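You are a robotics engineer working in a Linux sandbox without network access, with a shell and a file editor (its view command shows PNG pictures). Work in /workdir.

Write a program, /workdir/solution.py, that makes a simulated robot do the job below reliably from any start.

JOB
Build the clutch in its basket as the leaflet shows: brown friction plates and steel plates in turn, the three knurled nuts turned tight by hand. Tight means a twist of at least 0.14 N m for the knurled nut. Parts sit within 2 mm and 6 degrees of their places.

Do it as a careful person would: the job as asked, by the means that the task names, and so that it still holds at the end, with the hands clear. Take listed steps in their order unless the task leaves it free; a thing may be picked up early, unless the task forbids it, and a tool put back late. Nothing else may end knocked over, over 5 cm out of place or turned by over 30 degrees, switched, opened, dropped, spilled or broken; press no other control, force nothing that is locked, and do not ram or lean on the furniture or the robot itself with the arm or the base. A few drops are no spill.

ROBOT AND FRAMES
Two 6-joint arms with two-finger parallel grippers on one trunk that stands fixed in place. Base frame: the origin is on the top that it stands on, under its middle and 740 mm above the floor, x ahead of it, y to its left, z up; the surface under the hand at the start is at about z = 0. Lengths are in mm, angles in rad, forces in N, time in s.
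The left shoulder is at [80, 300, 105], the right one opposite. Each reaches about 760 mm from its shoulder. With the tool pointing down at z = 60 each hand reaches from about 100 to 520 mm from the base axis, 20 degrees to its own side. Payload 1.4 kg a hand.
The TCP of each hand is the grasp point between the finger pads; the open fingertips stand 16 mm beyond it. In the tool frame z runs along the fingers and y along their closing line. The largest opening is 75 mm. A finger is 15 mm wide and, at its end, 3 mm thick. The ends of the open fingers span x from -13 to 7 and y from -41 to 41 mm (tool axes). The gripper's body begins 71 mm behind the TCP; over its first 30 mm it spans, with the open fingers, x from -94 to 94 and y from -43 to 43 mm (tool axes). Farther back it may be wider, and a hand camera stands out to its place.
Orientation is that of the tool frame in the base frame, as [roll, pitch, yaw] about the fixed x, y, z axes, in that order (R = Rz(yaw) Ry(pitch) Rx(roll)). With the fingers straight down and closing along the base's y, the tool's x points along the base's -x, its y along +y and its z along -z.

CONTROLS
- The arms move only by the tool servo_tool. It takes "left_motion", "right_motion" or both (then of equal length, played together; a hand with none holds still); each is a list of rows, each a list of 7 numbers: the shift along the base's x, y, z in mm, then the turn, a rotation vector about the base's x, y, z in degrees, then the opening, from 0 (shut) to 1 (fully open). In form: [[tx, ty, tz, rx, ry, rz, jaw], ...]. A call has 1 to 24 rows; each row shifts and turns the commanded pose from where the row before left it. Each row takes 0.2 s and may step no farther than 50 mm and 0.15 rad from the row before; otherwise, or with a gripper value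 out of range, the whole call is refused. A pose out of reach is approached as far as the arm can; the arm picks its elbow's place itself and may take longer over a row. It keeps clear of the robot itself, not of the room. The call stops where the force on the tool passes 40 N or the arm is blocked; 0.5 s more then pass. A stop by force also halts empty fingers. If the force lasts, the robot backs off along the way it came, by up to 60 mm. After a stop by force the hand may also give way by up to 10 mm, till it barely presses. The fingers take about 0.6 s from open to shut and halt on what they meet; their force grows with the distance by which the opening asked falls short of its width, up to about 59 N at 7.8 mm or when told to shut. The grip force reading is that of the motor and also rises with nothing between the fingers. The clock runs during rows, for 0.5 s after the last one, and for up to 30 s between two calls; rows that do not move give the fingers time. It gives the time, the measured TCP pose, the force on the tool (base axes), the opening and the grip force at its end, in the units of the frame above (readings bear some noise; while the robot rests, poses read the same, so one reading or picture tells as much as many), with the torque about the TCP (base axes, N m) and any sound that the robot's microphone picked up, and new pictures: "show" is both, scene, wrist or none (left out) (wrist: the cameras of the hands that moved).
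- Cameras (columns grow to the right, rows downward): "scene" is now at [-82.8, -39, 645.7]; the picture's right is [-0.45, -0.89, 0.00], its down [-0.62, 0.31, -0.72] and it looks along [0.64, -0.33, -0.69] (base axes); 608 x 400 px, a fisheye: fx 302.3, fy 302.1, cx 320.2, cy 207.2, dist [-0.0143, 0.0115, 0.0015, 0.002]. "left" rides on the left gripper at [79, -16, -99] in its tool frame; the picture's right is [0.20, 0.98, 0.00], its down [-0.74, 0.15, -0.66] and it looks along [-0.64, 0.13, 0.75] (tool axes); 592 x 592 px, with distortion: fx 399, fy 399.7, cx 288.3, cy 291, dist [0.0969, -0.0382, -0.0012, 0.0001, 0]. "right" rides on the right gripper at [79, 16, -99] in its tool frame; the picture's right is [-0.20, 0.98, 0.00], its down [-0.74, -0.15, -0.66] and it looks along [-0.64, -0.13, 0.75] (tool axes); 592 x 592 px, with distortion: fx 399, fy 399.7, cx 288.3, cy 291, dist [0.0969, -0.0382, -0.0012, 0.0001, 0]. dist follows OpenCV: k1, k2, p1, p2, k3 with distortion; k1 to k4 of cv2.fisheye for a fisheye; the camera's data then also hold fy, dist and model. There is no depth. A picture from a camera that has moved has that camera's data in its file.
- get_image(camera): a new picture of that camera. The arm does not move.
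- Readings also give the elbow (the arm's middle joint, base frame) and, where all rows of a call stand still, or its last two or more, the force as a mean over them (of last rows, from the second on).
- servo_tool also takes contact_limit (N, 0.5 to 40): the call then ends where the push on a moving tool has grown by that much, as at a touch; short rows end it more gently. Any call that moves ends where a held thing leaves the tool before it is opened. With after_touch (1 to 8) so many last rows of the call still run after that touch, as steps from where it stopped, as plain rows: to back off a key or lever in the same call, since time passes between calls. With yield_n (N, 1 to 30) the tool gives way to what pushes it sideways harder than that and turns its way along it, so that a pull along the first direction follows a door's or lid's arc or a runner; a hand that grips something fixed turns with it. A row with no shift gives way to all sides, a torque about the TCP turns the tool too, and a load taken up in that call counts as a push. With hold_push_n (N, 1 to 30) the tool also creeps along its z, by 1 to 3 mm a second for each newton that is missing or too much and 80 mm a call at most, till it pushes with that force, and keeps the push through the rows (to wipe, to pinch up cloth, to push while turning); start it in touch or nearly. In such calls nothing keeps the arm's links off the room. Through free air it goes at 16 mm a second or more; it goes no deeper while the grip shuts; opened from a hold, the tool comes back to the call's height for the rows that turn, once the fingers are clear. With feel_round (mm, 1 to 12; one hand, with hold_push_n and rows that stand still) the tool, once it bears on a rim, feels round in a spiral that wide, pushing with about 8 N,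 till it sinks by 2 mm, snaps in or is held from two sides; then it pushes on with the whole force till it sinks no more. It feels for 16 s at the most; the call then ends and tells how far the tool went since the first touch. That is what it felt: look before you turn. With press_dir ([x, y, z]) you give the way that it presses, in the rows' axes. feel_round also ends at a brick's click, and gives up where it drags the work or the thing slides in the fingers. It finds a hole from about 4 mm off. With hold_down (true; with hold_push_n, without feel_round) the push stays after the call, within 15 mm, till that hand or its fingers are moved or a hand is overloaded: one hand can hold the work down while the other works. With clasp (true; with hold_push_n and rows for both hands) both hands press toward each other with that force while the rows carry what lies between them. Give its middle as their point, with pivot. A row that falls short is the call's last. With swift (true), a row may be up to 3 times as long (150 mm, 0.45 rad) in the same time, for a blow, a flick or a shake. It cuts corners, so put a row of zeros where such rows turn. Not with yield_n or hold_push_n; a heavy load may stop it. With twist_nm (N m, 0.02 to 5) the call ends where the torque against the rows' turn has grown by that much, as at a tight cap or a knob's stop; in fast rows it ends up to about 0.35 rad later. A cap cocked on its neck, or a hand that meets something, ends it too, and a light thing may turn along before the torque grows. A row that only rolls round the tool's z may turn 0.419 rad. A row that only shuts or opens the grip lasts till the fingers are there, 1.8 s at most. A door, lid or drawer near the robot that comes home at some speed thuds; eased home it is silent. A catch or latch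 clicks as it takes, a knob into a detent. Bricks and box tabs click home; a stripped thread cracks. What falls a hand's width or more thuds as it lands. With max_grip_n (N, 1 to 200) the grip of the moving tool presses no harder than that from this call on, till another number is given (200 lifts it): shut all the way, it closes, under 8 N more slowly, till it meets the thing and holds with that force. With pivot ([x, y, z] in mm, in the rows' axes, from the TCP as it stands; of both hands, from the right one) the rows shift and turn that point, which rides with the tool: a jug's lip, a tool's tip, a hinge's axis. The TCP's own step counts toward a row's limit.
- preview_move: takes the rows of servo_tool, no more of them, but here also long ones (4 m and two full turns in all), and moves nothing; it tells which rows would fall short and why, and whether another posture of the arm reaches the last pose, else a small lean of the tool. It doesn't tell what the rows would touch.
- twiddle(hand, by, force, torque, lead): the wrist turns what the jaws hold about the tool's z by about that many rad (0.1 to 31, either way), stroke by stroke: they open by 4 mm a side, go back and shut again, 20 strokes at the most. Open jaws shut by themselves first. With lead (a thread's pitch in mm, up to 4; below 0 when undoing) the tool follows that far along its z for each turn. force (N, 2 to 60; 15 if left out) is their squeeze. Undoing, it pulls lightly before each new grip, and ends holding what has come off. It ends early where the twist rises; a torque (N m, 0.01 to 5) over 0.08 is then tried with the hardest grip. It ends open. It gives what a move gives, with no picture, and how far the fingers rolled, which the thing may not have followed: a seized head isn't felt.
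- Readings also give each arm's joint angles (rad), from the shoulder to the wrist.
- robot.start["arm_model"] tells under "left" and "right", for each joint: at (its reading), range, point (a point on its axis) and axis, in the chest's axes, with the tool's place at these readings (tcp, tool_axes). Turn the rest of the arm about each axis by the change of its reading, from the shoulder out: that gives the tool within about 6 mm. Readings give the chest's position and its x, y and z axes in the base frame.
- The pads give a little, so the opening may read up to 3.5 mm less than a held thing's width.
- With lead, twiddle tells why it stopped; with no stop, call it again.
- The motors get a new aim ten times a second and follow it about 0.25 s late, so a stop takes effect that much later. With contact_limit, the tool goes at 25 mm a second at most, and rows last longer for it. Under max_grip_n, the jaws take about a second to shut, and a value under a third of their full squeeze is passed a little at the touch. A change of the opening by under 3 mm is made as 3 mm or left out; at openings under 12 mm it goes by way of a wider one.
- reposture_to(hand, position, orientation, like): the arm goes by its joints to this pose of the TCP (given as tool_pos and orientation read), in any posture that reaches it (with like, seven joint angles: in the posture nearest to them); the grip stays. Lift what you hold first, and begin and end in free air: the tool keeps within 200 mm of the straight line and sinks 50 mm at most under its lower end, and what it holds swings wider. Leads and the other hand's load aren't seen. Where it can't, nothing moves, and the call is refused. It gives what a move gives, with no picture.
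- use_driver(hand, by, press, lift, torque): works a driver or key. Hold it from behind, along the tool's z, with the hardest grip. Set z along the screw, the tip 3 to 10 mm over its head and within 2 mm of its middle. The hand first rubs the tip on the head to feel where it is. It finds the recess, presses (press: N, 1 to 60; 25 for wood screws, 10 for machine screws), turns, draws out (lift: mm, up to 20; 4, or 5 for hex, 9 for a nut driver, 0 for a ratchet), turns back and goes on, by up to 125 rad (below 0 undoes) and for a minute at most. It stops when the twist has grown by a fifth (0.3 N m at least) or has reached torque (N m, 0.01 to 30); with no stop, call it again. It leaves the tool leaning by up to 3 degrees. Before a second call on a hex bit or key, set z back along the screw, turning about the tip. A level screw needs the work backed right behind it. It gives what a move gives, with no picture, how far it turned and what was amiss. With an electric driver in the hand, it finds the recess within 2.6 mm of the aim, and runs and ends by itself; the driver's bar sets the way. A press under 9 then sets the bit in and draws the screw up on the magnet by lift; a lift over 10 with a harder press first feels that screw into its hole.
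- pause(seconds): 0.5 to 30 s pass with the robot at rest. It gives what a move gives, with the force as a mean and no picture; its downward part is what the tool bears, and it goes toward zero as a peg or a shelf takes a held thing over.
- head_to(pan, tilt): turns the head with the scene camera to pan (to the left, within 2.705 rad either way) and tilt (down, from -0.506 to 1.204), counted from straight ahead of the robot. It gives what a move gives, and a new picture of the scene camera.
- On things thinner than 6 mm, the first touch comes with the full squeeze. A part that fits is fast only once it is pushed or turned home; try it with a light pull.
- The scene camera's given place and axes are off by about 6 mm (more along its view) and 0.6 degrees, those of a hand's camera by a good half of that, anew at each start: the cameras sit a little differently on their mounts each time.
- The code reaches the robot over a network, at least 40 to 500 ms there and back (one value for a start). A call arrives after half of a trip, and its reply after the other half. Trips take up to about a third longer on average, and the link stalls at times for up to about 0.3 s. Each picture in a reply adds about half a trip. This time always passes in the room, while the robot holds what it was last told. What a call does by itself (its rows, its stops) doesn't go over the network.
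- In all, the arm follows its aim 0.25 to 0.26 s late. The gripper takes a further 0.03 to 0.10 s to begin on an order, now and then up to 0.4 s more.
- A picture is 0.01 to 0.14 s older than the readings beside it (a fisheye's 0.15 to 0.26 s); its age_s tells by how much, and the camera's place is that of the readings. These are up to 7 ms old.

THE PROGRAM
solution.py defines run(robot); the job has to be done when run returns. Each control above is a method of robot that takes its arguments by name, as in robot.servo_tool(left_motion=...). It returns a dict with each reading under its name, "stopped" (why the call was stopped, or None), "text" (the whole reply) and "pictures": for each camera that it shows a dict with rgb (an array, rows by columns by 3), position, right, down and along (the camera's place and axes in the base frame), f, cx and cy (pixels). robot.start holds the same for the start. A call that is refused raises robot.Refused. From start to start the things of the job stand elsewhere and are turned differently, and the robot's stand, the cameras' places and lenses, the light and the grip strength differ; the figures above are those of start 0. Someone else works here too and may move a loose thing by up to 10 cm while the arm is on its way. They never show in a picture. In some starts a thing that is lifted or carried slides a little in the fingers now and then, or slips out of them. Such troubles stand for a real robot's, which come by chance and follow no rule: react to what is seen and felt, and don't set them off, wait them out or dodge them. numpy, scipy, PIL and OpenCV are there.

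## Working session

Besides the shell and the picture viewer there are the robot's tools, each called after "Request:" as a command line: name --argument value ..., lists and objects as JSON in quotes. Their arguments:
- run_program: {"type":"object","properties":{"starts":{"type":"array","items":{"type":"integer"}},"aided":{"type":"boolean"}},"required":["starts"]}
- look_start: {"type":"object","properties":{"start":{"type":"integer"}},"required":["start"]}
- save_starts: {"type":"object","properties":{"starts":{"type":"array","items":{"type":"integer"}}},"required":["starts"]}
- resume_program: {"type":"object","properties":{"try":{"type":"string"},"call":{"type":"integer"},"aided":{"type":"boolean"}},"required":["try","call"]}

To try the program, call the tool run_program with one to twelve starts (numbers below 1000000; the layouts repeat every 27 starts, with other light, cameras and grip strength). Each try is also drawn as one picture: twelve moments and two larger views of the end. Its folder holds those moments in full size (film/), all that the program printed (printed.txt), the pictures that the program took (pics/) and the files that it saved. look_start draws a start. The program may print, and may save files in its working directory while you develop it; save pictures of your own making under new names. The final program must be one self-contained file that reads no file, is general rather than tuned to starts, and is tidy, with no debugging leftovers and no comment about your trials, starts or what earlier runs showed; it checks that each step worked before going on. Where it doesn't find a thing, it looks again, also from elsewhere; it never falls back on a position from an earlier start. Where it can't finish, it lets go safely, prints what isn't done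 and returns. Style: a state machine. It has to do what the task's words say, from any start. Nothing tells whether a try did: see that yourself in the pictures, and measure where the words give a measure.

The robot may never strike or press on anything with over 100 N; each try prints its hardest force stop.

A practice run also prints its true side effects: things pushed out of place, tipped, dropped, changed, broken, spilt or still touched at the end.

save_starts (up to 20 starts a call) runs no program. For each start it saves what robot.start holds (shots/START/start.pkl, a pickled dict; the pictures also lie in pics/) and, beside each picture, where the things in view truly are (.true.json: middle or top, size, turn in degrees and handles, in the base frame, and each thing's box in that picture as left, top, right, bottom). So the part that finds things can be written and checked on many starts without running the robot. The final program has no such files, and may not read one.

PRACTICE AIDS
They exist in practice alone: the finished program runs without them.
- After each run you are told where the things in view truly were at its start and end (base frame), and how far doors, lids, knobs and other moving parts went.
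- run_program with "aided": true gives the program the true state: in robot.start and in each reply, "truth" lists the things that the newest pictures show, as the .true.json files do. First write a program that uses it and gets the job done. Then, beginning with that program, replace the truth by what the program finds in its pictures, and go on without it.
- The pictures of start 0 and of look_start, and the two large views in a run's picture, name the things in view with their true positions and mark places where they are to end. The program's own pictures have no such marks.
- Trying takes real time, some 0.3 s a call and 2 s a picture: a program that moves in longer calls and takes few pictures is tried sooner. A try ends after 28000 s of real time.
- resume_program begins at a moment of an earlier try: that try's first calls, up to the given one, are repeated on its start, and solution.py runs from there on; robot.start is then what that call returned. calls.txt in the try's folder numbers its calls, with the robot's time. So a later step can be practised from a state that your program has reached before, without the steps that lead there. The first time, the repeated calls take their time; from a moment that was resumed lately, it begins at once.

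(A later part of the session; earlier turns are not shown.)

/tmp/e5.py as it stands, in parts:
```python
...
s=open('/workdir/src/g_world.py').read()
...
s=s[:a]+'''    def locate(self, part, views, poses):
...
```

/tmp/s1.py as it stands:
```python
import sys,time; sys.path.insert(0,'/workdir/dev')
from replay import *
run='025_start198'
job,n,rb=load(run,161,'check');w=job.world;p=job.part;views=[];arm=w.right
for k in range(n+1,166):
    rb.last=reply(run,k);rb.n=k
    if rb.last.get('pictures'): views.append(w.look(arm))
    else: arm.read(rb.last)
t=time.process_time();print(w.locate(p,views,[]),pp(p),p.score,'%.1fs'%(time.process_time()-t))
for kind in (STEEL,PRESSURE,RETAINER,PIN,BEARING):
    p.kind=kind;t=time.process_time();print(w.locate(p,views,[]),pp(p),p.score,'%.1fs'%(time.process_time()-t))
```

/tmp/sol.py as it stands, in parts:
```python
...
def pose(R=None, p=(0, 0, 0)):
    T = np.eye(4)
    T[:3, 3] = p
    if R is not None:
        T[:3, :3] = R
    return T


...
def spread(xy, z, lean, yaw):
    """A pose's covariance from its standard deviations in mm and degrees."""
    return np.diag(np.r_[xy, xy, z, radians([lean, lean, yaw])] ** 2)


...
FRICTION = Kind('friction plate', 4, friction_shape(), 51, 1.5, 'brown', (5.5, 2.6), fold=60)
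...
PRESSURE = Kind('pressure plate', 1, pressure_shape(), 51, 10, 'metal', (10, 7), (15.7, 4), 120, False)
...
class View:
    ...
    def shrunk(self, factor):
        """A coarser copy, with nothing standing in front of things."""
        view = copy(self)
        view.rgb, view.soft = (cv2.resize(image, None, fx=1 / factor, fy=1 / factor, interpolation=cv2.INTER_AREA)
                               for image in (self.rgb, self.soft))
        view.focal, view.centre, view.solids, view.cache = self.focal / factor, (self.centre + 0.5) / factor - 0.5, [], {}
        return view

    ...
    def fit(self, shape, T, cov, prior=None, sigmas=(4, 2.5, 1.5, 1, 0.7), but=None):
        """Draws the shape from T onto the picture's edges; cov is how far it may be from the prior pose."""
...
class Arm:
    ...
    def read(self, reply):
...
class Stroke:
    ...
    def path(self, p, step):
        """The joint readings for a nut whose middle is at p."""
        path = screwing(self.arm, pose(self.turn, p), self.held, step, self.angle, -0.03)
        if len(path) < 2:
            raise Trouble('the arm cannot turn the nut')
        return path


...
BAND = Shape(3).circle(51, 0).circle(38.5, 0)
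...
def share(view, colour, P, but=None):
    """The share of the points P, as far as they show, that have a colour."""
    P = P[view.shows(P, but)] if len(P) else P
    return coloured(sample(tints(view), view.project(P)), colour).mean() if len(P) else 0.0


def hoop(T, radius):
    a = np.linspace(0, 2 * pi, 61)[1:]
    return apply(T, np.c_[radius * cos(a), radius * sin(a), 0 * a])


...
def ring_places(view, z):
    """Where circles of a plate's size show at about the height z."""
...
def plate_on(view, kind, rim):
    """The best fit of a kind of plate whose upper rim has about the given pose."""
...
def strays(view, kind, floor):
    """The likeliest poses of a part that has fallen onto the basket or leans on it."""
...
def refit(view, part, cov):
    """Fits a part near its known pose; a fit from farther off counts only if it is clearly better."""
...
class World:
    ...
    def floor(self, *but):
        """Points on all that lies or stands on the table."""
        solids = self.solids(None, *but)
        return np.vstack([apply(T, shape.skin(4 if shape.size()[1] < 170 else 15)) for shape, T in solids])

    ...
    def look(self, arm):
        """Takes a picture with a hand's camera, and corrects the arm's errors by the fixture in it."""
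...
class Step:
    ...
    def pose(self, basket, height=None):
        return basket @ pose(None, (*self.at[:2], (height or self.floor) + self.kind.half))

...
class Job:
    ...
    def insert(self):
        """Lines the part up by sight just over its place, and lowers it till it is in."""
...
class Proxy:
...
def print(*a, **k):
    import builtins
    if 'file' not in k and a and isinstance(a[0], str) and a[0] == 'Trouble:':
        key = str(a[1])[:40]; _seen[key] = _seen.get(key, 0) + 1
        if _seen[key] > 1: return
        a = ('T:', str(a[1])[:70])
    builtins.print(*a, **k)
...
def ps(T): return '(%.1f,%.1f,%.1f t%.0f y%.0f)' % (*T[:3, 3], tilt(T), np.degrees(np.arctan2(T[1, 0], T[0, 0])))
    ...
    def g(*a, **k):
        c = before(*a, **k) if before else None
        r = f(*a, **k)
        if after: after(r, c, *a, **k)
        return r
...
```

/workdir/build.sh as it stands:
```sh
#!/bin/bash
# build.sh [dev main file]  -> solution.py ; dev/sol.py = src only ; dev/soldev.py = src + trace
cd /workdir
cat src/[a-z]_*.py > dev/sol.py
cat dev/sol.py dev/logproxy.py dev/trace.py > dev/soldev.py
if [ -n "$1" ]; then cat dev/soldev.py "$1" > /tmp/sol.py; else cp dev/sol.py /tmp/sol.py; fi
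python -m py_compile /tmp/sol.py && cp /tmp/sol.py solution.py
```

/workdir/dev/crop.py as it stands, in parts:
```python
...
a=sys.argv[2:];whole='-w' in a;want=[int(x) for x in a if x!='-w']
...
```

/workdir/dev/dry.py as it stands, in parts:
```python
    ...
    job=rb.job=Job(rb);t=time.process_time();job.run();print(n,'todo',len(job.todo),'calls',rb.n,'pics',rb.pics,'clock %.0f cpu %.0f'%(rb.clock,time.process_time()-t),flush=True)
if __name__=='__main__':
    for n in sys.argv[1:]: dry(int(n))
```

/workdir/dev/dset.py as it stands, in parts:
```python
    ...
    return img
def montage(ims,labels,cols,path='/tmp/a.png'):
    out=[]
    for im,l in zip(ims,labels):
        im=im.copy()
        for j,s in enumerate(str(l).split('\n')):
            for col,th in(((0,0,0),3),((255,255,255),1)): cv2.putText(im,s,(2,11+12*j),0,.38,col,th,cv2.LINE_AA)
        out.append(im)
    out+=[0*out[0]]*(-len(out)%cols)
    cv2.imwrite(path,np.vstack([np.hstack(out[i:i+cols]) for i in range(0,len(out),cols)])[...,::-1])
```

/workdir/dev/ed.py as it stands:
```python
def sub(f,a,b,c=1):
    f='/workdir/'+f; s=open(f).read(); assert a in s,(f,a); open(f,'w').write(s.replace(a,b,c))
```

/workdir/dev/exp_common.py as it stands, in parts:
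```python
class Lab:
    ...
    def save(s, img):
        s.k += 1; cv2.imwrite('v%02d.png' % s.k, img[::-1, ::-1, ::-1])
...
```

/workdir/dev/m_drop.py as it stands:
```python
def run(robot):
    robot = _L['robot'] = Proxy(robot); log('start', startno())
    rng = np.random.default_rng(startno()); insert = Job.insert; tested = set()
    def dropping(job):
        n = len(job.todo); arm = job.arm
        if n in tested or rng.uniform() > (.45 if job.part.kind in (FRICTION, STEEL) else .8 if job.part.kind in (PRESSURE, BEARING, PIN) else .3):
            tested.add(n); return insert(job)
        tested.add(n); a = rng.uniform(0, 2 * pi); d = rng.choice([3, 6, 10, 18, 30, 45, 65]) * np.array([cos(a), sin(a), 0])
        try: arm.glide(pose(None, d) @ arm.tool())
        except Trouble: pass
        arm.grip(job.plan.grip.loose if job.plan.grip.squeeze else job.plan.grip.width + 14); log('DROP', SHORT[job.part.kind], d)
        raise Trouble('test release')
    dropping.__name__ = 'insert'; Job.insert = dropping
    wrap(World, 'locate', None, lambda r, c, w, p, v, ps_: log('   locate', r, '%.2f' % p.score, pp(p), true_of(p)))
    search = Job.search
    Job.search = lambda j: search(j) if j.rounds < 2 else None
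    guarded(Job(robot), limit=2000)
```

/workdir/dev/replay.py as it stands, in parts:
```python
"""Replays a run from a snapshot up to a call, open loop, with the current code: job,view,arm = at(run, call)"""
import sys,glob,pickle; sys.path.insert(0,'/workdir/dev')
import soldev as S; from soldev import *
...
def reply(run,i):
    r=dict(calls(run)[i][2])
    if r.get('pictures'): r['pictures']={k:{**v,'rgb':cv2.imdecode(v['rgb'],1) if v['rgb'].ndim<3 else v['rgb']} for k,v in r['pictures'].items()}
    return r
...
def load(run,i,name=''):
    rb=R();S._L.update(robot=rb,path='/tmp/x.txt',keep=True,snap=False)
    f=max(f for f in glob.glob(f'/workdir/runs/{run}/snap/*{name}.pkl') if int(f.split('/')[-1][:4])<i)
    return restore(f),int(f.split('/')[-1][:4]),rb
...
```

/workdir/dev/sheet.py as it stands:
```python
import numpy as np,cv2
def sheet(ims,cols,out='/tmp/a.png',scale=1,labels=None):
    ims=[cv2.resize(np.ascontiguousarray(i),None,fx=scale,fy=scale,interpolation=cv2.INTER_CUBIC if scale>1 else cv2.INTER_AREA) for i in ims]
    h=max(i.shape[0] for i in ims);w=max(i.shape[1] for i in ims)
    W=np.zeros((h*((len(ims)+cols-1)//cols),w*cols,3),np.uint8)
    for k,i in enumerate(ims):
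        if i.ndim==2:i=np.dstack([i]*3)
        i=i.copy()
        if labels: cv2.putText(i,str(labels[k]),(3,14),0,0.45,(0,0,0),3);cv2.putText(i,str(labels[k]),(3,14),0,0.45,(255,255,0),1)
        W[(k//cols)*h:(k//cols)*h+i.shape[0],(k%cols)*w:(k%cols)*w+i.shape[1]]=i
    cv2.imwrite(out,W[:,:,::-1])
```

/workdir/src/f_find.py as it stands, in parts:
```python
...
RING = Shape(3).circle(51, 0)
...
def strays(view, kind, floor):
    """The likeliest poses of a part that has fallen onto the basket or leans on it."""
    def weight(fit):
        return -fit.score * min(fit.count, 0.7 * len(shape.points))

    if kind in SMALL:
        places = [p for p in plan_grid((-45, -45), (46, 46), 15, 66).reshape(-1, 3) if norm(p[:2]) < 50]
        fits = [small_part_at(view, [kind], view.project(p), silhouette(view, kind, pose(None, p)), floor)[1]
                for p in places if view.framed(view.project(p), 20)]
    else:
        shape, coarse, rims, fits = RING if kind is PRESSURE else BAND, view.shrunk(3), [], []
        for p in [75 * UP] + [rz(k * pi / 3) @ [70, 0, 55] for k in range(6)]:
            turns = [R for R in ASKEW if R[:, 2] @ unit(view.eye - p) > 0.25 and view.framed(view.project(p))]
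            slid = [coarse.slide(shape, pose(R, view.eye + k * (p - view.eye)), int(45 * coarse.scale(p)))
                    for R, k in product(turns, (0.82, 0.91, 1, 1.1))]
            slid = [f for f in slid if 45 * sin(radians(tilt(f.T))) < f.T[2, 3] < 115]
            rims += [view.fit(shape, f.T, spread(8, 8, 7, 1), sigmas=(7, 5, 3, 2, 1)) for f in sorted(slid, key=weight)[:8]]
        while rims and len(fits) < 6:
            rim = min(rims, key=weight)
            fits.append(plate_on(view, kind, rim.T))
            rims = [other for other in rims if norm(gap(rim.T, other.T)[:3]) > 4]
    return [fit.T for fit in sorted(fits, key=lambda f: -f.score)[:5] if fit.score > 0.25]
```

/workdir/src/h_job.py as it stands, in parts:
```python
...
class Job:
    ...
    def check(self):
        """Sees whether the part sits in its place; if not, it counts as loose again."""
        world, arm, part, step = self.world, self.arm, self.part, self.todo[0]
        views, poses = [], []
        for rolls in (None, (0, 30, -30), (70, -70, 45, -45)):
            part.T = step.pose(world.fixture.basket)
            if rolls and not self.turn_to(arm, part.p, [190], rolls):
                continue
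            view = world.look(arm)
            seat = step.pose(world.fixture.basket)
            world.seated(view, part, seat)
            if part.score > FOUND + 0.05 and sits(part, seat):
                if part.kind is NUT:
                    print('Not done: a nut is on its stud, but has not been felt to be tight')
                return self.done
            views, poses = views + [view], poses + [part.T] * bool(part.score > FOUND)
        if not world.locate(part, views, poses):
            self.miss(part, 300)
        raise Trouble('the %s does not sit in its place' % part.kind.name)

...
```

```bash
cd /workdir && for r in 299 302 303 307 310 300 305 313 297; do echo == $r; grep -n -E "DROP|locate|TROUBLE" runs/026_start$r/log.txt | cut -d: -f2- | cut -c1-170 | uniq -f3 | tail -9; done
```

```text
== 299
#110 t242 c63 !! TROUBLE the friction plate does not sit in its place
#160 t364 c94    locate True 0.62 F(0.4,-0.5,60.4 t14 y-1)s2.1 TRUE(0.0,-1.0,60.0 t14 y-151 z[41.0, 79.0])
#160 t364 c94 !! TROUBLE the friction plate does not sit in its place
#181 t405 c111    locate True 0.62 F(-0.1,-1.4,60.1 t14 y0)s2.1 TRUE(0.0,-2.0,60.0 t14 y-151 z[41.0, 79.0])
#181 t405 c111 !! TROUBLE the friction plate does not sit in its place
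#202 t454 c119    locate True 0.62 F(-0.4,-0.6,60.2 t14 y-0)s2.1 TRUE(-1.0,-1.0,60.0 t14 y-151 z[41.0, 79.0])
#202 t454 c119 !! TROUBLE the friction plate does not sit in its place
#223 t496 c128    locate True 0.62 F(-0.4,-0.7,60.1 t13 y-0)s2.1 TRUE(-1.0,-1.0,60.0 t14 y-151 z[41.0, 79.0])
#223 t496 c128 !! TROUBLE the friction plate does not sit in its place
== 302
#253 t548 c110 !! TROUBLE the friction plate does not sit in its place
#290 t612 c120 !! TROUBLE the friction plate does not go into its place
#317 t670 c132    locate True 0.61 F(1.9,0.4,63.6 t7 y-2)s2.2 TRUE(2.1,0.7,64.0 t7 y88 z[53.0, 75.0])
#317 t670 c132 !! TROUBLE the friction plate does not sit in its place
#337 t709 c139    locate True 0.59 F(-0.4,-0.6,62.7 t17 y-0)s2.1 TRUE(-0.7,-0.7,63.0 t17 y92 z[39.0, 86.0])
#337 t709 c139 !! TROUBLE the friction plate does not sit in its place
#364 t759 c147 !! TROUBLE the friction plate has slid in the fingers
#376 t779 c149    locate True 0.59 F(-0.1,-1.6,62.3 t16 y-1)s2.1 TRUE(-0.0,-2.8,62.0 t16 y-151 z[39.0, 86.0])
#376 t779 c149 !! TROUBLE the friction plate does not sit in its place
== 303
#1012 t1679 c244 !! TROUBLE the friction plate is not in the fingers as it should be
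#1016 t1685 c245    locate True 0.68 F(0.4,2.1,64.4 t6 y-2)s2.5 TRUE(0.0,2.0,64.0 t6 y-33 z[54.0, 74.0])
#1016 t1685 c245 !! TROUBLE the friction plate does not sit in its place
#1053 t1750 c252 !! TROUBLE the friction plate does not go into its place
#1067 t1773 c254 !! TROUBLE the fingers did not get round the friction plate
#1105 t1840 c263 !! TROUBLE the friction plate does not go into its place
#1213 t2032 c290 !! TROUBLE the friction plate has slid in the fingers
#1226 t2054 c294    locate True 0.65 F(1.6,-0.3,67.3 t6 y-0)s2.5 TRUE(1.0,0.0,67.0 t6 y90 z[60.0, 75.0])
#1226 t2054 c294 !! TROUBLE the friction plate does not sit in its place
== 307
#119 t261 c75 DROP F [21.86 20.54  0.  ]
#119 t261 c75 !! TROUBLE test release
#123 t267 c87    locate True 0.62 F(20.2,27.7,63.3 t0 y4)s2.1 TRUE(20.5,27.6,63.0 t0 y-86 z[61.0, 65.0])
#123 t267 c87 !! TROUBLE the friction plate does not sit in its place
#185 t375 c102 DROP F [29.73  3.99  0.  ]
#185 t375 c102 !! TROUBLE test release
#191 t384 c120    locate False 0.00 F(0.0,0.0,0.0 t0 y0)s2.1 TRUE(0.7,-0.7,38.0 t0 y-150 z[36.0, 39.0])
#191 t384 c120 !! TROUBLE the friction plate does not sit in its place
== 310
#241 t517 c134 !! TROUBLE the friction plate does not go into its place
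#311 t643 c152    locate True 0.67 F(-0.4,-0.5,63.0 t17 y-1)s2.1 TRUE(-1.0,0.0,63.0 t17 y-30 z[44.0, 82.0])
#311 t643 c152 !! TROUBLE the friction plate does not sit in its place
#325 t668 c159 !! TROUBLE the friction plate is not in the fingers as it should be
#329 t675 c167    locate True 0.58 F(17.5,28.9,63.4 t0 y57)s2.1 TRUE(18.0,29.0,63.0 t0 y147 z[62.0, 65.0])
#329 t675 c167 !! TROUBLE the friction plate does not sit in its place
#394 t790 c182 !! TROUBLE the steel plate does not go into its place
#1108 t1807 c312    locate True 0.64 S(0.5,1.4,60.2 t11 y-1)s2.2 TRUE(0.0,2.0,60.0 t11 y179 z[46.0, 75.0])
#1108 t1807 c312 !! TROUBLE the steel plate does not sit in its place
== 300
#80 t200 c51 DROP F [-0.34 30.    0.  ]
#80 t200 c51 !! TROUBLE test release
#85 t208 c67    locate True 0.51 F(-7.0,45.2,51.6 t48 y6)s2.1 TRUE(-7.0,46.0,51.0 t48 y-19 z[-9.0, 110.0])
#85 t208 c67 !! TROUBLE the friction plate does not sit in its place
#174 t403 c95 !! TROUBLE the friction plate is not in the fingers as it should be
#210 t476 c115 DROP PP [-13.78  42.84   0.  ]
#210 t476 c115 !! TROUBLE test release
#215 t486 c136    locate False 0.18 PP(5.2,-2.3,82.5 t9 y5)s2.2 TRUE(-32.0,149.0,10.0 t180 y-38 z[0.0, 20.0])
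#215 t486 c136 !! TROUBLE the pressure plate does not sit in its place
== 305
#209 t389 c85 DROP PP [-0.9   2.86  0.  ]
#209 t389 c85 !! TROUBLE test release
#222 t408 c87 DROP bear [4.1  4.38 0.  ]
#222 t408 c87 !! TROUBLE test release
#233 t425 c88 DROP pin [-2.47  1.7   0.  ]
#233 t425 c88 !! TROUBLE test release
#238 t432 c112    locate True 0.54 pin(-14.4,-40.1,67.1 t90 y36)s2.0 TRUE(-14.0,-41.0,69.0 t90 y132 z[60.0, 78.0])
#238 t432 c112 !! TROUBLE the lifter pin does not sit in its place
#240 t459 c115 !! TROUBLE there is no way to take the lifter pin
== 313
#183 t357 c77 DROP F [-41.12 -18.29   0.  ]
#183 t357 c77 !! TROUBLE test release
#188 t365 c87    locate True 0.64 F(-38.5,-19.3,60.6 t47 y-10)s2.1 TRUE(-38.9,-19.1,60.0 t47 y-40 z[4.0, 117.0])
#188 t365 c87 !! TROUBLE the friction plate does not sit in its place
#251 t472 c102 DROP pin [-1.62  5.78  0.  ]
#251 t472 c102 !! TROUBLE test release
#256 t479 c127    locate True 0.56 pin(-0.2,-29.7,70.5 t179 y0)s2.0 TRUE(-0.7,-29.0,71.0 t180 y-48 z[61.0, 82.0])
#256 t479 c127 !! TROUBLE the lifter pin does not sit in its place
#258 t507 c131 !! TROUBLE there is no way to take the lifter pin
== 297
#220 t457 c149 !! TROUBLE the pressure plate does not sit in its place
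#249 t517 c159 DROP bear [0.98 5.92 0.  ]
#249 t517 c159 !! TROUBLE test release
#261 t537 c160 DROP pin [-0.14 -3.    0.  ]
#261 t537 c160 !! TROUBLE test release
#321 t631 c170 DROP ret [-57.89 -29.57   0.  ]
#321 t631 c170 !! TROUBLE test release
#326 t638 c189    locate False 0.34 ret(-11.1,-3.5,83.1 t0 y0)s2.1 TRUE(-34.0,-29.0,63.0 t180 y29 z[61.0, 65.0])
#326 t638 c189 !! TROUBLE the spring retainer does not sit in its place
```

```bash
cd /workdir && for r in 299 302 303 307 310; do echo == $r; grep -n -B3 -A3 -E "locate False" runs/026_start$r/log.txt | grep -v kit | cut -d: -f2- | cut -c1-200 | head -16; done
```

```text
== 299
129-#108 t238 c50    seated F 0.00 n0 (0.0,0.0,48.0 t0 y-0) off [0.0 0.0 0.0|0.0 0.0 0.0] TRUE(0.0,0.0,43.0 t0 y-90 z[41.0, 44.0]) turn -0.0
131-#110 t242 c50    seated F 0.00 n0 (0.0,0.0,48.0 t0 y0) off [0.0 0.0 0.0|0.0 0.0 0.0] TRUE(0.0,0.0,43.0 t0 y-90 z[41.0, 44.0]) turn 0.1
#110 t242 c63    locate False 0.00 F(0.0,0.0,0.0 t0 y0)s2.1 TRUE(0.0,0.0,38.0 t0 y-150 z[36.0, 39.0])
133-#110 t242 c63 !! TROUBLE the friction plate does not sit in its place
134-#110 t242 c63 == recover  
135-#111 t257 c63 == choose  todo15
== 302
131-#111 t254 c44    seated F 0.06 n0 (-0.6,0.6,47.6 t1 y-1) off [-0.6 0.6 -0.4|0.9 0.6 -1.4] TRUE(-0.0,-0.0,43.0 t0 y-150 z[41.0, 44.0]) turn -0.0
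133-#113 t258 c44    seated F 0.05 n0 (-0.6,0.4,46.4 t0 y-1) off [-0.6 0.4 -1.6|0.3 0.2 -1.2] TRUE(-0.0,-0.0,43.0 t0 y-150 z[41.0, 44.0]) turn -0.1
#113 t258 c54    locate False 0.00 F(0.0,0.0,0.0 t0 y0)s2.1 TRUE(-0.7,-0.7,38.0 t0 y-150 z[36.0, 39.0])
135-#113 t258 c54 !! TROUBLE the friction plate does not sit in its place
136-#113 t258 c54 == recover  
137-#114 t270 c54 == choose  todo15
== 303
52-#46 t118 c36    seated F 0.16 n0 (-1.9,0.5,38.9 t5 y0) off [-1.9 0.5 0.9|-1.0 5.3 0.3] TRUE(-38.0,0.0,63.0 t0 y-148 z[61.0, 65.0]) turn -0.0
54-#48 t121 c37    seated F 0.05 n0 (-0.4,0.3,37.3 t0 y1) off [-0.4 0.3 -0.7|-0.1 0.3 0.7] TRUE(-38.0,0.0,63.0 t0 y-148 z[61.0, 65.0]) turn -0.0
#48 t121 c47    locate False 0.00 F(0.0,0.0,0.0 t0 y0)s2.1 TRUE(-38.0,0.0,63.0 t0 y-148 z[61.0, 65.0])
56-#48 t121 c47 !! TROUBLE the friction plate does not sit in its place
57-#48 t121 c47 == recover  
58-#49 t134 c47 == choose  todo19
== 307
217-#189 t381 c103    seated F 0.09 n0 (-0.6,0.5,51.7 t1 y2) off [-0.6 0.5 -1.3|0.4 0.4 2.5] TRUE(-0.0,-0.0,48.0 t0 y-30 z[46.0, 50.0]) turn -0.1
219-#191 t384 c104    seated F 0.06 n0 (-0.8,0.7,52.0 t1 y-1) off [-0.8 0.7 -1.0|0.6 0.1 -0.4] TRUE(-0.0,-0.0,48.0 t0 y-30 z[46.0, 50.0]) turn -0.1
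#191 t384 c120    locate False 0.00 F(0.0,0.0,0.0 t0 y0)s2.1 TRUE(0.7,-0.7,38.0 t0 y-150 z[36.0, 39.0])
221-#191 t384 c120 !! TROUBLE the friction plate does not sit in its place
222-#191 t384 c120 == recover  
223-#192 t402 c120 == choose  todo13
== 310
131-#112 t243 c43    seated F 0.08 n0 (-0.4,-0.0,47.8 t2 y2) off [-0.4 -0.0 -0.2|-2.2 0.6 1.7] TRUE(0.0,-1.0,43.0 t0 y-150 z[41.0, 44.0]) turn 0.0
133-#114 t247 c43    seated F 0.09 n0 (-1.0,-0.5,48.0 t2 y1) off [-1.0 -0.5 -0.0|2.3 -0.3 0.7] TRUE(0.0,-1.0,43.0 t0 y-150 z[41.0, 44.0]) turn -0.1
#114 t247 c54    locate False 0.34 F(11.0,29.1,57.9 t12 y42)s2.1 TRUE(12.0,31.0,63.0 t0 y150 z[62.0, 65.0])
135-#114 t247 c54 !! TROUBLE the friction plate does not sit in its place
136-#114 t247 c54 == recover  
137-#115 t259 c54 == choose  todo15
```

```bash
cd /workdir && cat dev/crop.py; cat > /tmp/v1.py <<'E'
import sys; sys.path.insert(0,'/workdir/dev')
from replay import *
ims=[]
for r,n in ((299,110),(302,113),(303,48),(307,191),(310,114)):
    run='026_start%d'%r
    for k in range(n-5,n+1):
        rp=reply(run,k)
        if rp.get('pictures'):
            for p in rp['pictures'].values(): ims.append(cv2.resize(p['rgb'],(400,400),interpolation=cv2.INTER_AREA))
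    print(r,len(ims))
    while len(ims)%3: ims.append(np.zeros((400,400,3),np.uint8))
rows=[np.hstack(ims[i:i+3]) for i in range(0,len(ims),3)]
from PIL import Image
Image.fromarray(np.vstack(rows)).save('/tmp/a.png')
E
python /tmp/v1.py
```

```text
"""crop.py RUN [-w] calls... : crops at the fingers (or whole pictures with -w)"""
import sys; sys.path.insert(0,'/workdir/dev')
import pickle,cv2
from sheet import sheet
a=sys.argv[2:];whole='-w' in a;want=[int(x) for x in a if x!='-w']
f=open(f'/workdir/runs/{sys.argv[1]}/calls.pkl','rb');ims={};i=0
while i<=max(want):
    n,kw,r=pickle.load(f)
    if i in want:
        p=cv2.imdecode(list(r['pictures'].values())[0]['rgb'],1)[::-1,::-1];ims[i]=p if whole else p[230:450,180:420]
    i+=1
sheet([ims[i] for i in want],3 if whole else 4,scale=.85 if whole else 1.6,labels=want)
299 3
302 5
303 8
307 12
310 14
```

View /tmp/a.png

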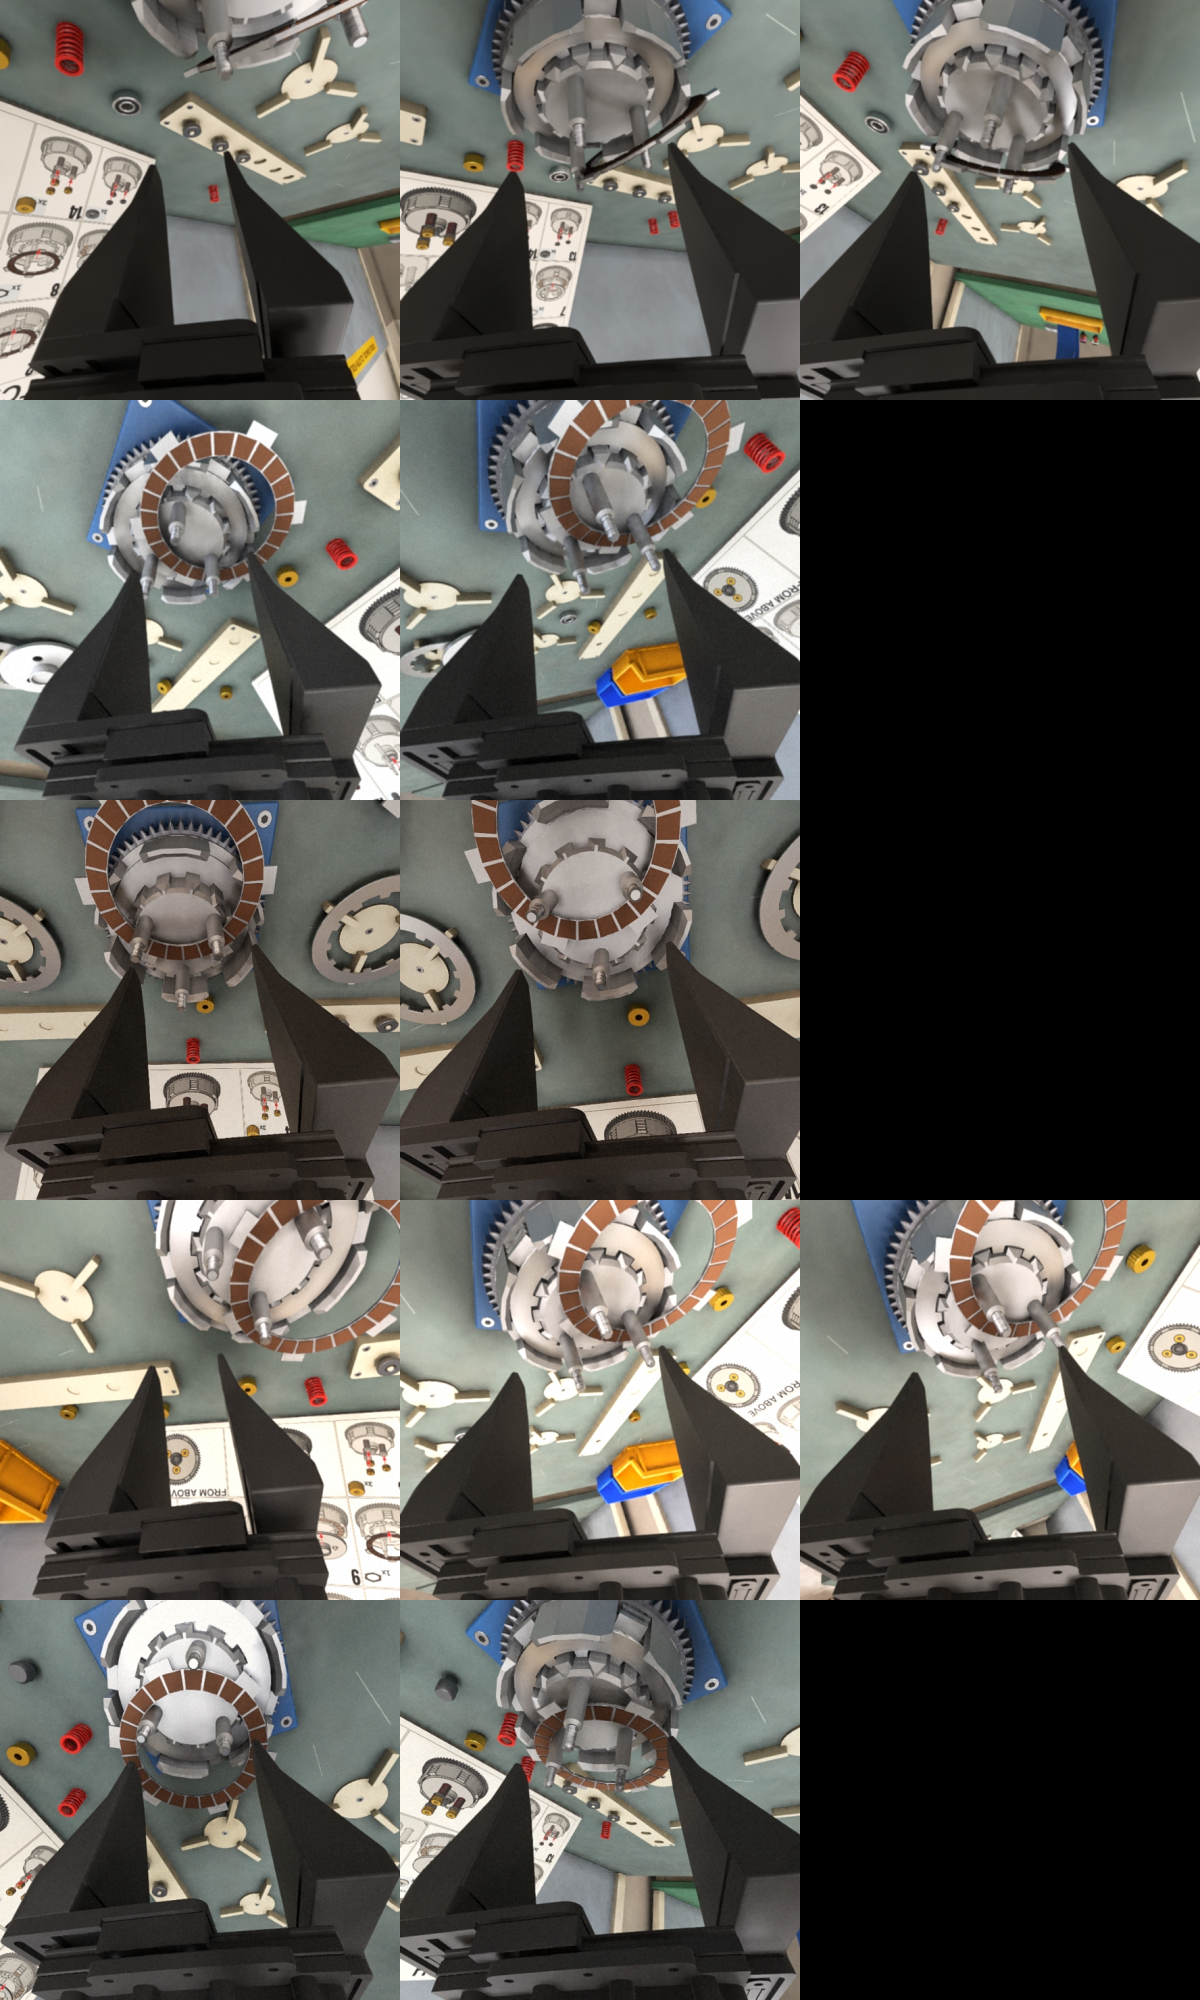

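```bash
cd /workdir && ./build.sh dev/m_drop.py >/dev/null; cat > /tmp/s3.py <<'E'
import sys,time; sys.path.insert(0,'/workdir/dev')
from replay import *
def views_of(run,end):
    job,n,rb=load(run,end,'check');w=job.world;p=job.part;views=[];arm=job.arm
    for k in range(n+1,end+1):
        rb.last=reply(run,k);rb.n=k
        if rb.last.get('pictures'):
            p.T=job.todo[0].pose(w.fixture.basket);views.append(w.look(arm))
        else: arm.read(rb.last)
    return job,w,p,views
if __name__=='__main__':
  for r,n in ((302,113),(303,48),(307,191),(310,114),(299,110)):
    job,w,p,views=views_of('026_start%d'%r,n)
    print(r,len(views))
    for v in views:
        v.solids=[s for s in v.solids if s[0] is not p]
        t=time.process_time();L=strays(v,p.kind,w.floor(p));print('  view',np.round(v.eye),'%.1fs'%(time.process_time()-t))
        for T in L:
            sc=[]
            for u in views:
                p.T=T;u.solids=[s for s in u.solids if s[0] is not p];f=refit(u,p,spread(.7,.7,1,2));sc.append('%.2f/%d'%(f.score,f.count))
            print('     ',ps(T),sc)
E
python /tmp/s3.py
```

```text
302 2
  view [-41.  94. 237.] 6.4s
  view [-78. 104. 189.] 5.4s
303 2
  view [-96.  12. 228.] 6.0s
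  view [-35.  15. 223.] 6.0s
307 3
  view [-67. -11. 224.] 4.2s
  view [-75. 106. 190.] 5.3s
  view [-59. 111. 195.] 4.9s
310 2
  view [-29. -40. 238.] 5.9s
      (11.0,29.1,57.9 t12 y42) ['0.34/542', '0.44/523']
      (11.1,27.7,46.5 t22 y58) ['0.33/443', '0.23/277']
  view [-101.  -94.  180.] 5.1s
299 3
  view [-13. -75. 177.] 2.5s
  view [-107.  -83.  181.] 6.3s
  view [ -63. -117.  183.] 5.3s
```

```bash
cd /workdir && cat > /tmp/s4.py <<'E'
import sys,time; sys.path.insert(0,'/tmp')
from s3 import *
for r,n,tr in ((303,48,(-38,0,63)),(310,114,(12,31,63)),(302,113,None),(307,191,None)):
    job,w,p,views=views_of('026_start%d'%r,n)
    for v in views:
        v.solids=[s for s in v.solids if s[0] is not p]
        print(r,'view',np.round(v.eye))
        for q in ring_places(v,64.5):
            if norm(q[:2])<90:
                f=v.fit(BAND,pose(None,q),spread(4,4,4,1),sigmas=(5,3,2,1));g=plate_on(v,FRICTION,f.T)
                print('   ',np.round(q),ps(f.T),'%.2f %d'%(f.score,f.count),'brown %.2f'%share(v,'brown',hoop(f.T,45)),ps(g.T),'%.2f'%g.score)
E
python /tmp/s4.py
```

```text
303 view [-96.  12. 228.]
    [-38.  -0.  64.] (-38.4,-0.1,64.1 t1 y-0) 0.69 147 brown 0.84 (-37.9,-0.0,63.6 t0 y2) 0.71
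    [16.  2. 64.] (18.8,1.3,61.1 t3 y0) 0.30 139 brown 0.12 (18.4,1.2,57.2 t4 y55) 0.05
303 view [-35.  15. 223.]
    [-37.  -1.  64.] (-37.3,0.2,63.8 t3 y-0) 0.66 105 brown 0.76 (-37.9,-0.1,63.3 t0 y2) 0.68
    [ 5.  1. 64.] (4.1,3.0,67.7 t6 y-0) 0.33 173 brown 0.05 (3.6,3.2,67.3 t6 y40) 0.04
310 view [-29. -40. 238.]
    [12. 32. 64.] (11.3,31.1,62.7 t2 y-0) 0.59 160 brown 0.81 (11.6,30.9,63.5 t0 y-0) 0.66
    [-0.  4. 64.] (-0.1,1.1,68.2 t4 y-0) 0.38 169 brown 0.08 (-0.6,0.8,66.8 t7 y36) 0.04
310 view [-101.  -94.  180.]
    [13. 32. 64.] (11.5,31.8,64.0 t1 y0) 0.67 139 brown 0.92 (11.4,30.6,63.4 t0 y-0) 0.66
    [-7. -6. 64.] (-3.3,-2.7,57.6 t5 y-0) 0.38 136 brown 0.10 (-1.8,-2.9,54.3 t7 y54) 0.07
    [ 61. -36.  64.] (60.3,-42.2,69.0 t1 y0) 0.27 154 brown 0.14 (62.1,-43.5,66.4 t2 y-4) 0.07
302 view [-41.  94. 237.]
    [11. 31. 64.] (11.8,30.5,63.4 t1 y-0) 0.61 170 brown 0.75 (11.6,30.3,63.0 t0 y5) 0.64
    [-13.  17.  64.] (-10.6,14.9,61.5 t2 y-0) 0.33 152 brown 0.12 (-10.7,14.8,58.5 t7 y-1) 0.06
    [ 5. -3. 64.] (5.4,-3.5,63.1 t3 y0) 0.32 159 brown 0.09 (3.4,-0.8,66.4 t6 y4) 0.05
302 view [-78. 104. 189.]
    [11. 30. 64.] (11.8,30.8,63.8 t1 y-0) 0.59 143 brown 0.82 (11.5,30.4,63.3 t0 y5) 0.61
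    [-5.  6. 64.] (-3.9,3.9,60.5 t2 y0) 0.38 136 brown 0.07 (-1.2,2.4,54.3 t8 y59) 0.05
307 view [-67. -11. 224.]
    [19. 32. 64.] (19.2,33.5,63.5 t2 y0) 0.60 119 brown 0.83 (19.6,32.7,63.0 t0 y19) 0.63
    [-3.  0. 64.] (-1.7,0.5,56.9 t4 y-0) 0.45 112 brown 0.08 (-2.2,0.2,52.8 t3 y24) 0.04
307 view [-75. 106. 190.]
    [21. 32. 64.] (20.5,32.9,63.6 t1 y-0) 0.62 128 brown 0.83 (19.6,32.7,63.3 t0 y47) 0.55
    [-5.  6. 64.] (-1.2,0.4,55.6 t4 y-0) 0.45 138 brown 0.07 (-1.1,0.6,55.2 t4 y35) 0.04
    [85. 14. 64.] (85.7,17.3,68.5 t3 y-0) 0.27 173 brown 0.07 (80.6,19.3,71.9 t6 y32) 0.04
307 view [-59. 111. 195.]
    [20. 31. 64.] (20.2,32.6,63.4 t1 y0) 0.65 112 brown 0.78 (19.7,32.6,63.2 t0 y19) 0.65
    [-4.  7. 64.] (-0.7,0.1,55.1 t5 y-0) 0.45 137 brown 0.06 (-0.6,0.6,51.9 t1 y45) 0.07
    [88. -7. 64.] (90.6,-4.1,65.1 t4 y-0) 0.26 160 brown 0.05 (89.4,-4.1,64.3 t5 y30) 0.02
    [-36. -79.  64.] (-32.5,-75.7,62.6 t4 y0) 0.21 109 brown 0.00 (-30.3,-81.5,54.5 t8 y31) 0.00
```

```bash
cd /workdir && cat > /tmp/e1.py <<'E'
import sys; sys.path.insert(0,'/workdir/dev')
from ed import sub
sub('src/f_find.py','''    def weight(fit):
        return -fit.score * min(fit.count, 0.7 * len(shape.points))
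''','''    def weight(fit):
        lining = 0.2 + share(view, 'brown', hoop(fit.T, 45)) if kind is FRICTION else 1
        return -fit.score * min(fit.count, 0.7 * len(shape.points)) * lining
''')
sub('src/f_find.py','''        shape, coarse, rims, fits = RING if kind is PRESSURE else BAND, view.shrunk(3), [], []
''','''        shape, coarse, fits = RING if kind is PRESSURE else BAND, view.shrunk(3), []
        rims = [view.fit(shape, pose(None, p), spread(4, 4, 4, 1)) for p in ring_places(view, 64) if norm(p[:2]) < 70]
''')
sub('src/h_job.py','''        for rolls in (None, (0, 30, -30), (70, -70, 45, -45)):
''','''        for rolls in (None, (0, 30, -30), (70, 45), (-70, -45)):
''')
E
python /tmp/e1.py && ./build.sh dev/m_drop.py >/dev/null; python /tmp/s3.py; python /tmp/s1.py | head -1
```

```text
302 2
  view [-41.  94. 237.] 15.1s
      (11.6,30.3,63.0 t0 y5) ['0.64/613', '0.61/515']
      (11.6,30.3,63.0 t0 y5) ['0.64/613', '0.61/517']
      (10.7,29.9,54.9 t11 y5) ['0.35/564', '0.32/420']
      (9.8,31.0,57.5 t11 y5) ['0.35/519', '0.31/452']
      (9.6,30.6,55.7 t12 y4) ['0.36/522', '0.31/447']
  view [-78. 104. 189.] 11.2s
      (11.5,30.4,63.3 t0 y5) ['0.64/613', '0.61/515']
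      (5.8,42.4,77.7 t6 y-2) ['0.19/614', '0.27/473']
303 2
  view [-96.  12. 228.] 12.8s
      (-37.9,-0.0,63.6 t0 y2) ['0.71/496', '0.68/380']
      (-35.2,2.6,48.4 t17 y0) ['0.41/398', '0.41/245']
      (-42.7,0.7,61.8 t39 y13) ['0.38/515', '0.25/354']
      (-31.6,1.0,63.3 t23 y11) ['0.32/453', '0.42/217']
  view [-35.  15. 223.] 11.9s
      (-37.9,-0.1,63.3 t0 y2) ['0.71/496', '0.68/380']
      (-34.0,-6.5,44.9 t40 y55) ['0.41/317', '0.47/230']
      (-33.1,2.2,48.7 t33 y-2) ['0.38/476', '0.43/326']
      (-30.2,0.1,43.1 t36 y2) ['0.27/512', '0.38/352']
      (-33.1,-0.8,48.1 t32 y3) ['0.23/505', '0.36/369']
307 3
  view [-67. -11. 224.] 10.2s
      (19.6,32.7,63.1 t0 y19) ['0.63/430', '0.65/474', '0.65/406']
      (11.3,26.9,53.8 t28 y32) ['0.29/302', '0.02/399', '0.03/391']
      (10.3,28.3,53.9 t27 y3) ['0.26/263', '0.00/0', '0.04/346']
      (20.6,20.6,69.4 t16 y48) ['0.26/475', '0.19/610', '0.14/544']
  view [-75. 106. 190.] 12.7s
      (19.7,32.6,63.2 t0 y19) ['0.63/430', '0.65/474', '0.65/406']
      (25.7,28.2,62.1 t7 y36) ['0.29/458', '0.28/468', '0.29/394']
  view [-59. 111. 195.] 10.5s
      (19.7,32.6,63.2 t0 y19) ['0.63/430', '0.65/474', '0.65/406']
      (30.0,29.6,50.0 t6 y14) ['0.16/353', '0.47/223', '0.49/160']
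      (27.6,30.6,47.6 t11 y30) ['0.27/306', '0.45/189', '0.45/151']
      (29.2,33.2,45.6 t15 y10) ['0.25/303', '0.41/190', '0.42/156']
      (20.7,28.9,52.9 t9 y48) ['0.33/428', '0.35/385', '0.37/334']
310 2
  view [-29. -40. 238.] 13.8s
      (11.6,30.9,63.5 t0 y-0) ['0.66/580', '0.66/526']
      (10.9,29.1,52.0 t15 y59) ['0.34/510', '0.26/369']
      (11.0,25.6,34.2 t28 y24) ['0.34/118', '0.31/92']
      (11.1,27.7,46.5 t22 y58) ['0.33/443', '0.23/277']
      (1.2,19.4,61.7 t34 y16) ['0.25/415', '0.19/275']
  view [-101.  -94.  180.] 11.0s
      (11.4,30.6,63.4 t0 y-0) ['0.66/580', '0.66/526']
      (30.3,68.9,26.8 t15 y57) ['0.07/382', '0.37/220']
      (32.9,68.0,34.6 t6 y16) ['0.04/348', '0.39/284']
      (24.7,53.0,47.4 t7 y41) ['0.10/375', '0.33/331']
      (25.7,53.3,47.7 t6 y25) ['0.09/374', '0.32/333']
299 3
  view [-13. -75. 177.] 4.8s
  view [-107.  -83.  181.] 13.9s
  view [ -63. -117.  183.] 11.0s
      (8.0,72.6,24.4 t12 y30) ['0.00/0', '0.00/0', '0.42/146']
      (-2.2,28.9,68.0 t21 y47) ['0.00/0', '0.08/563', '0.28/424']
True F(6.3,-4.3,62.5 t5 y9)s1.7 0.6763645711220831 15.2s
```

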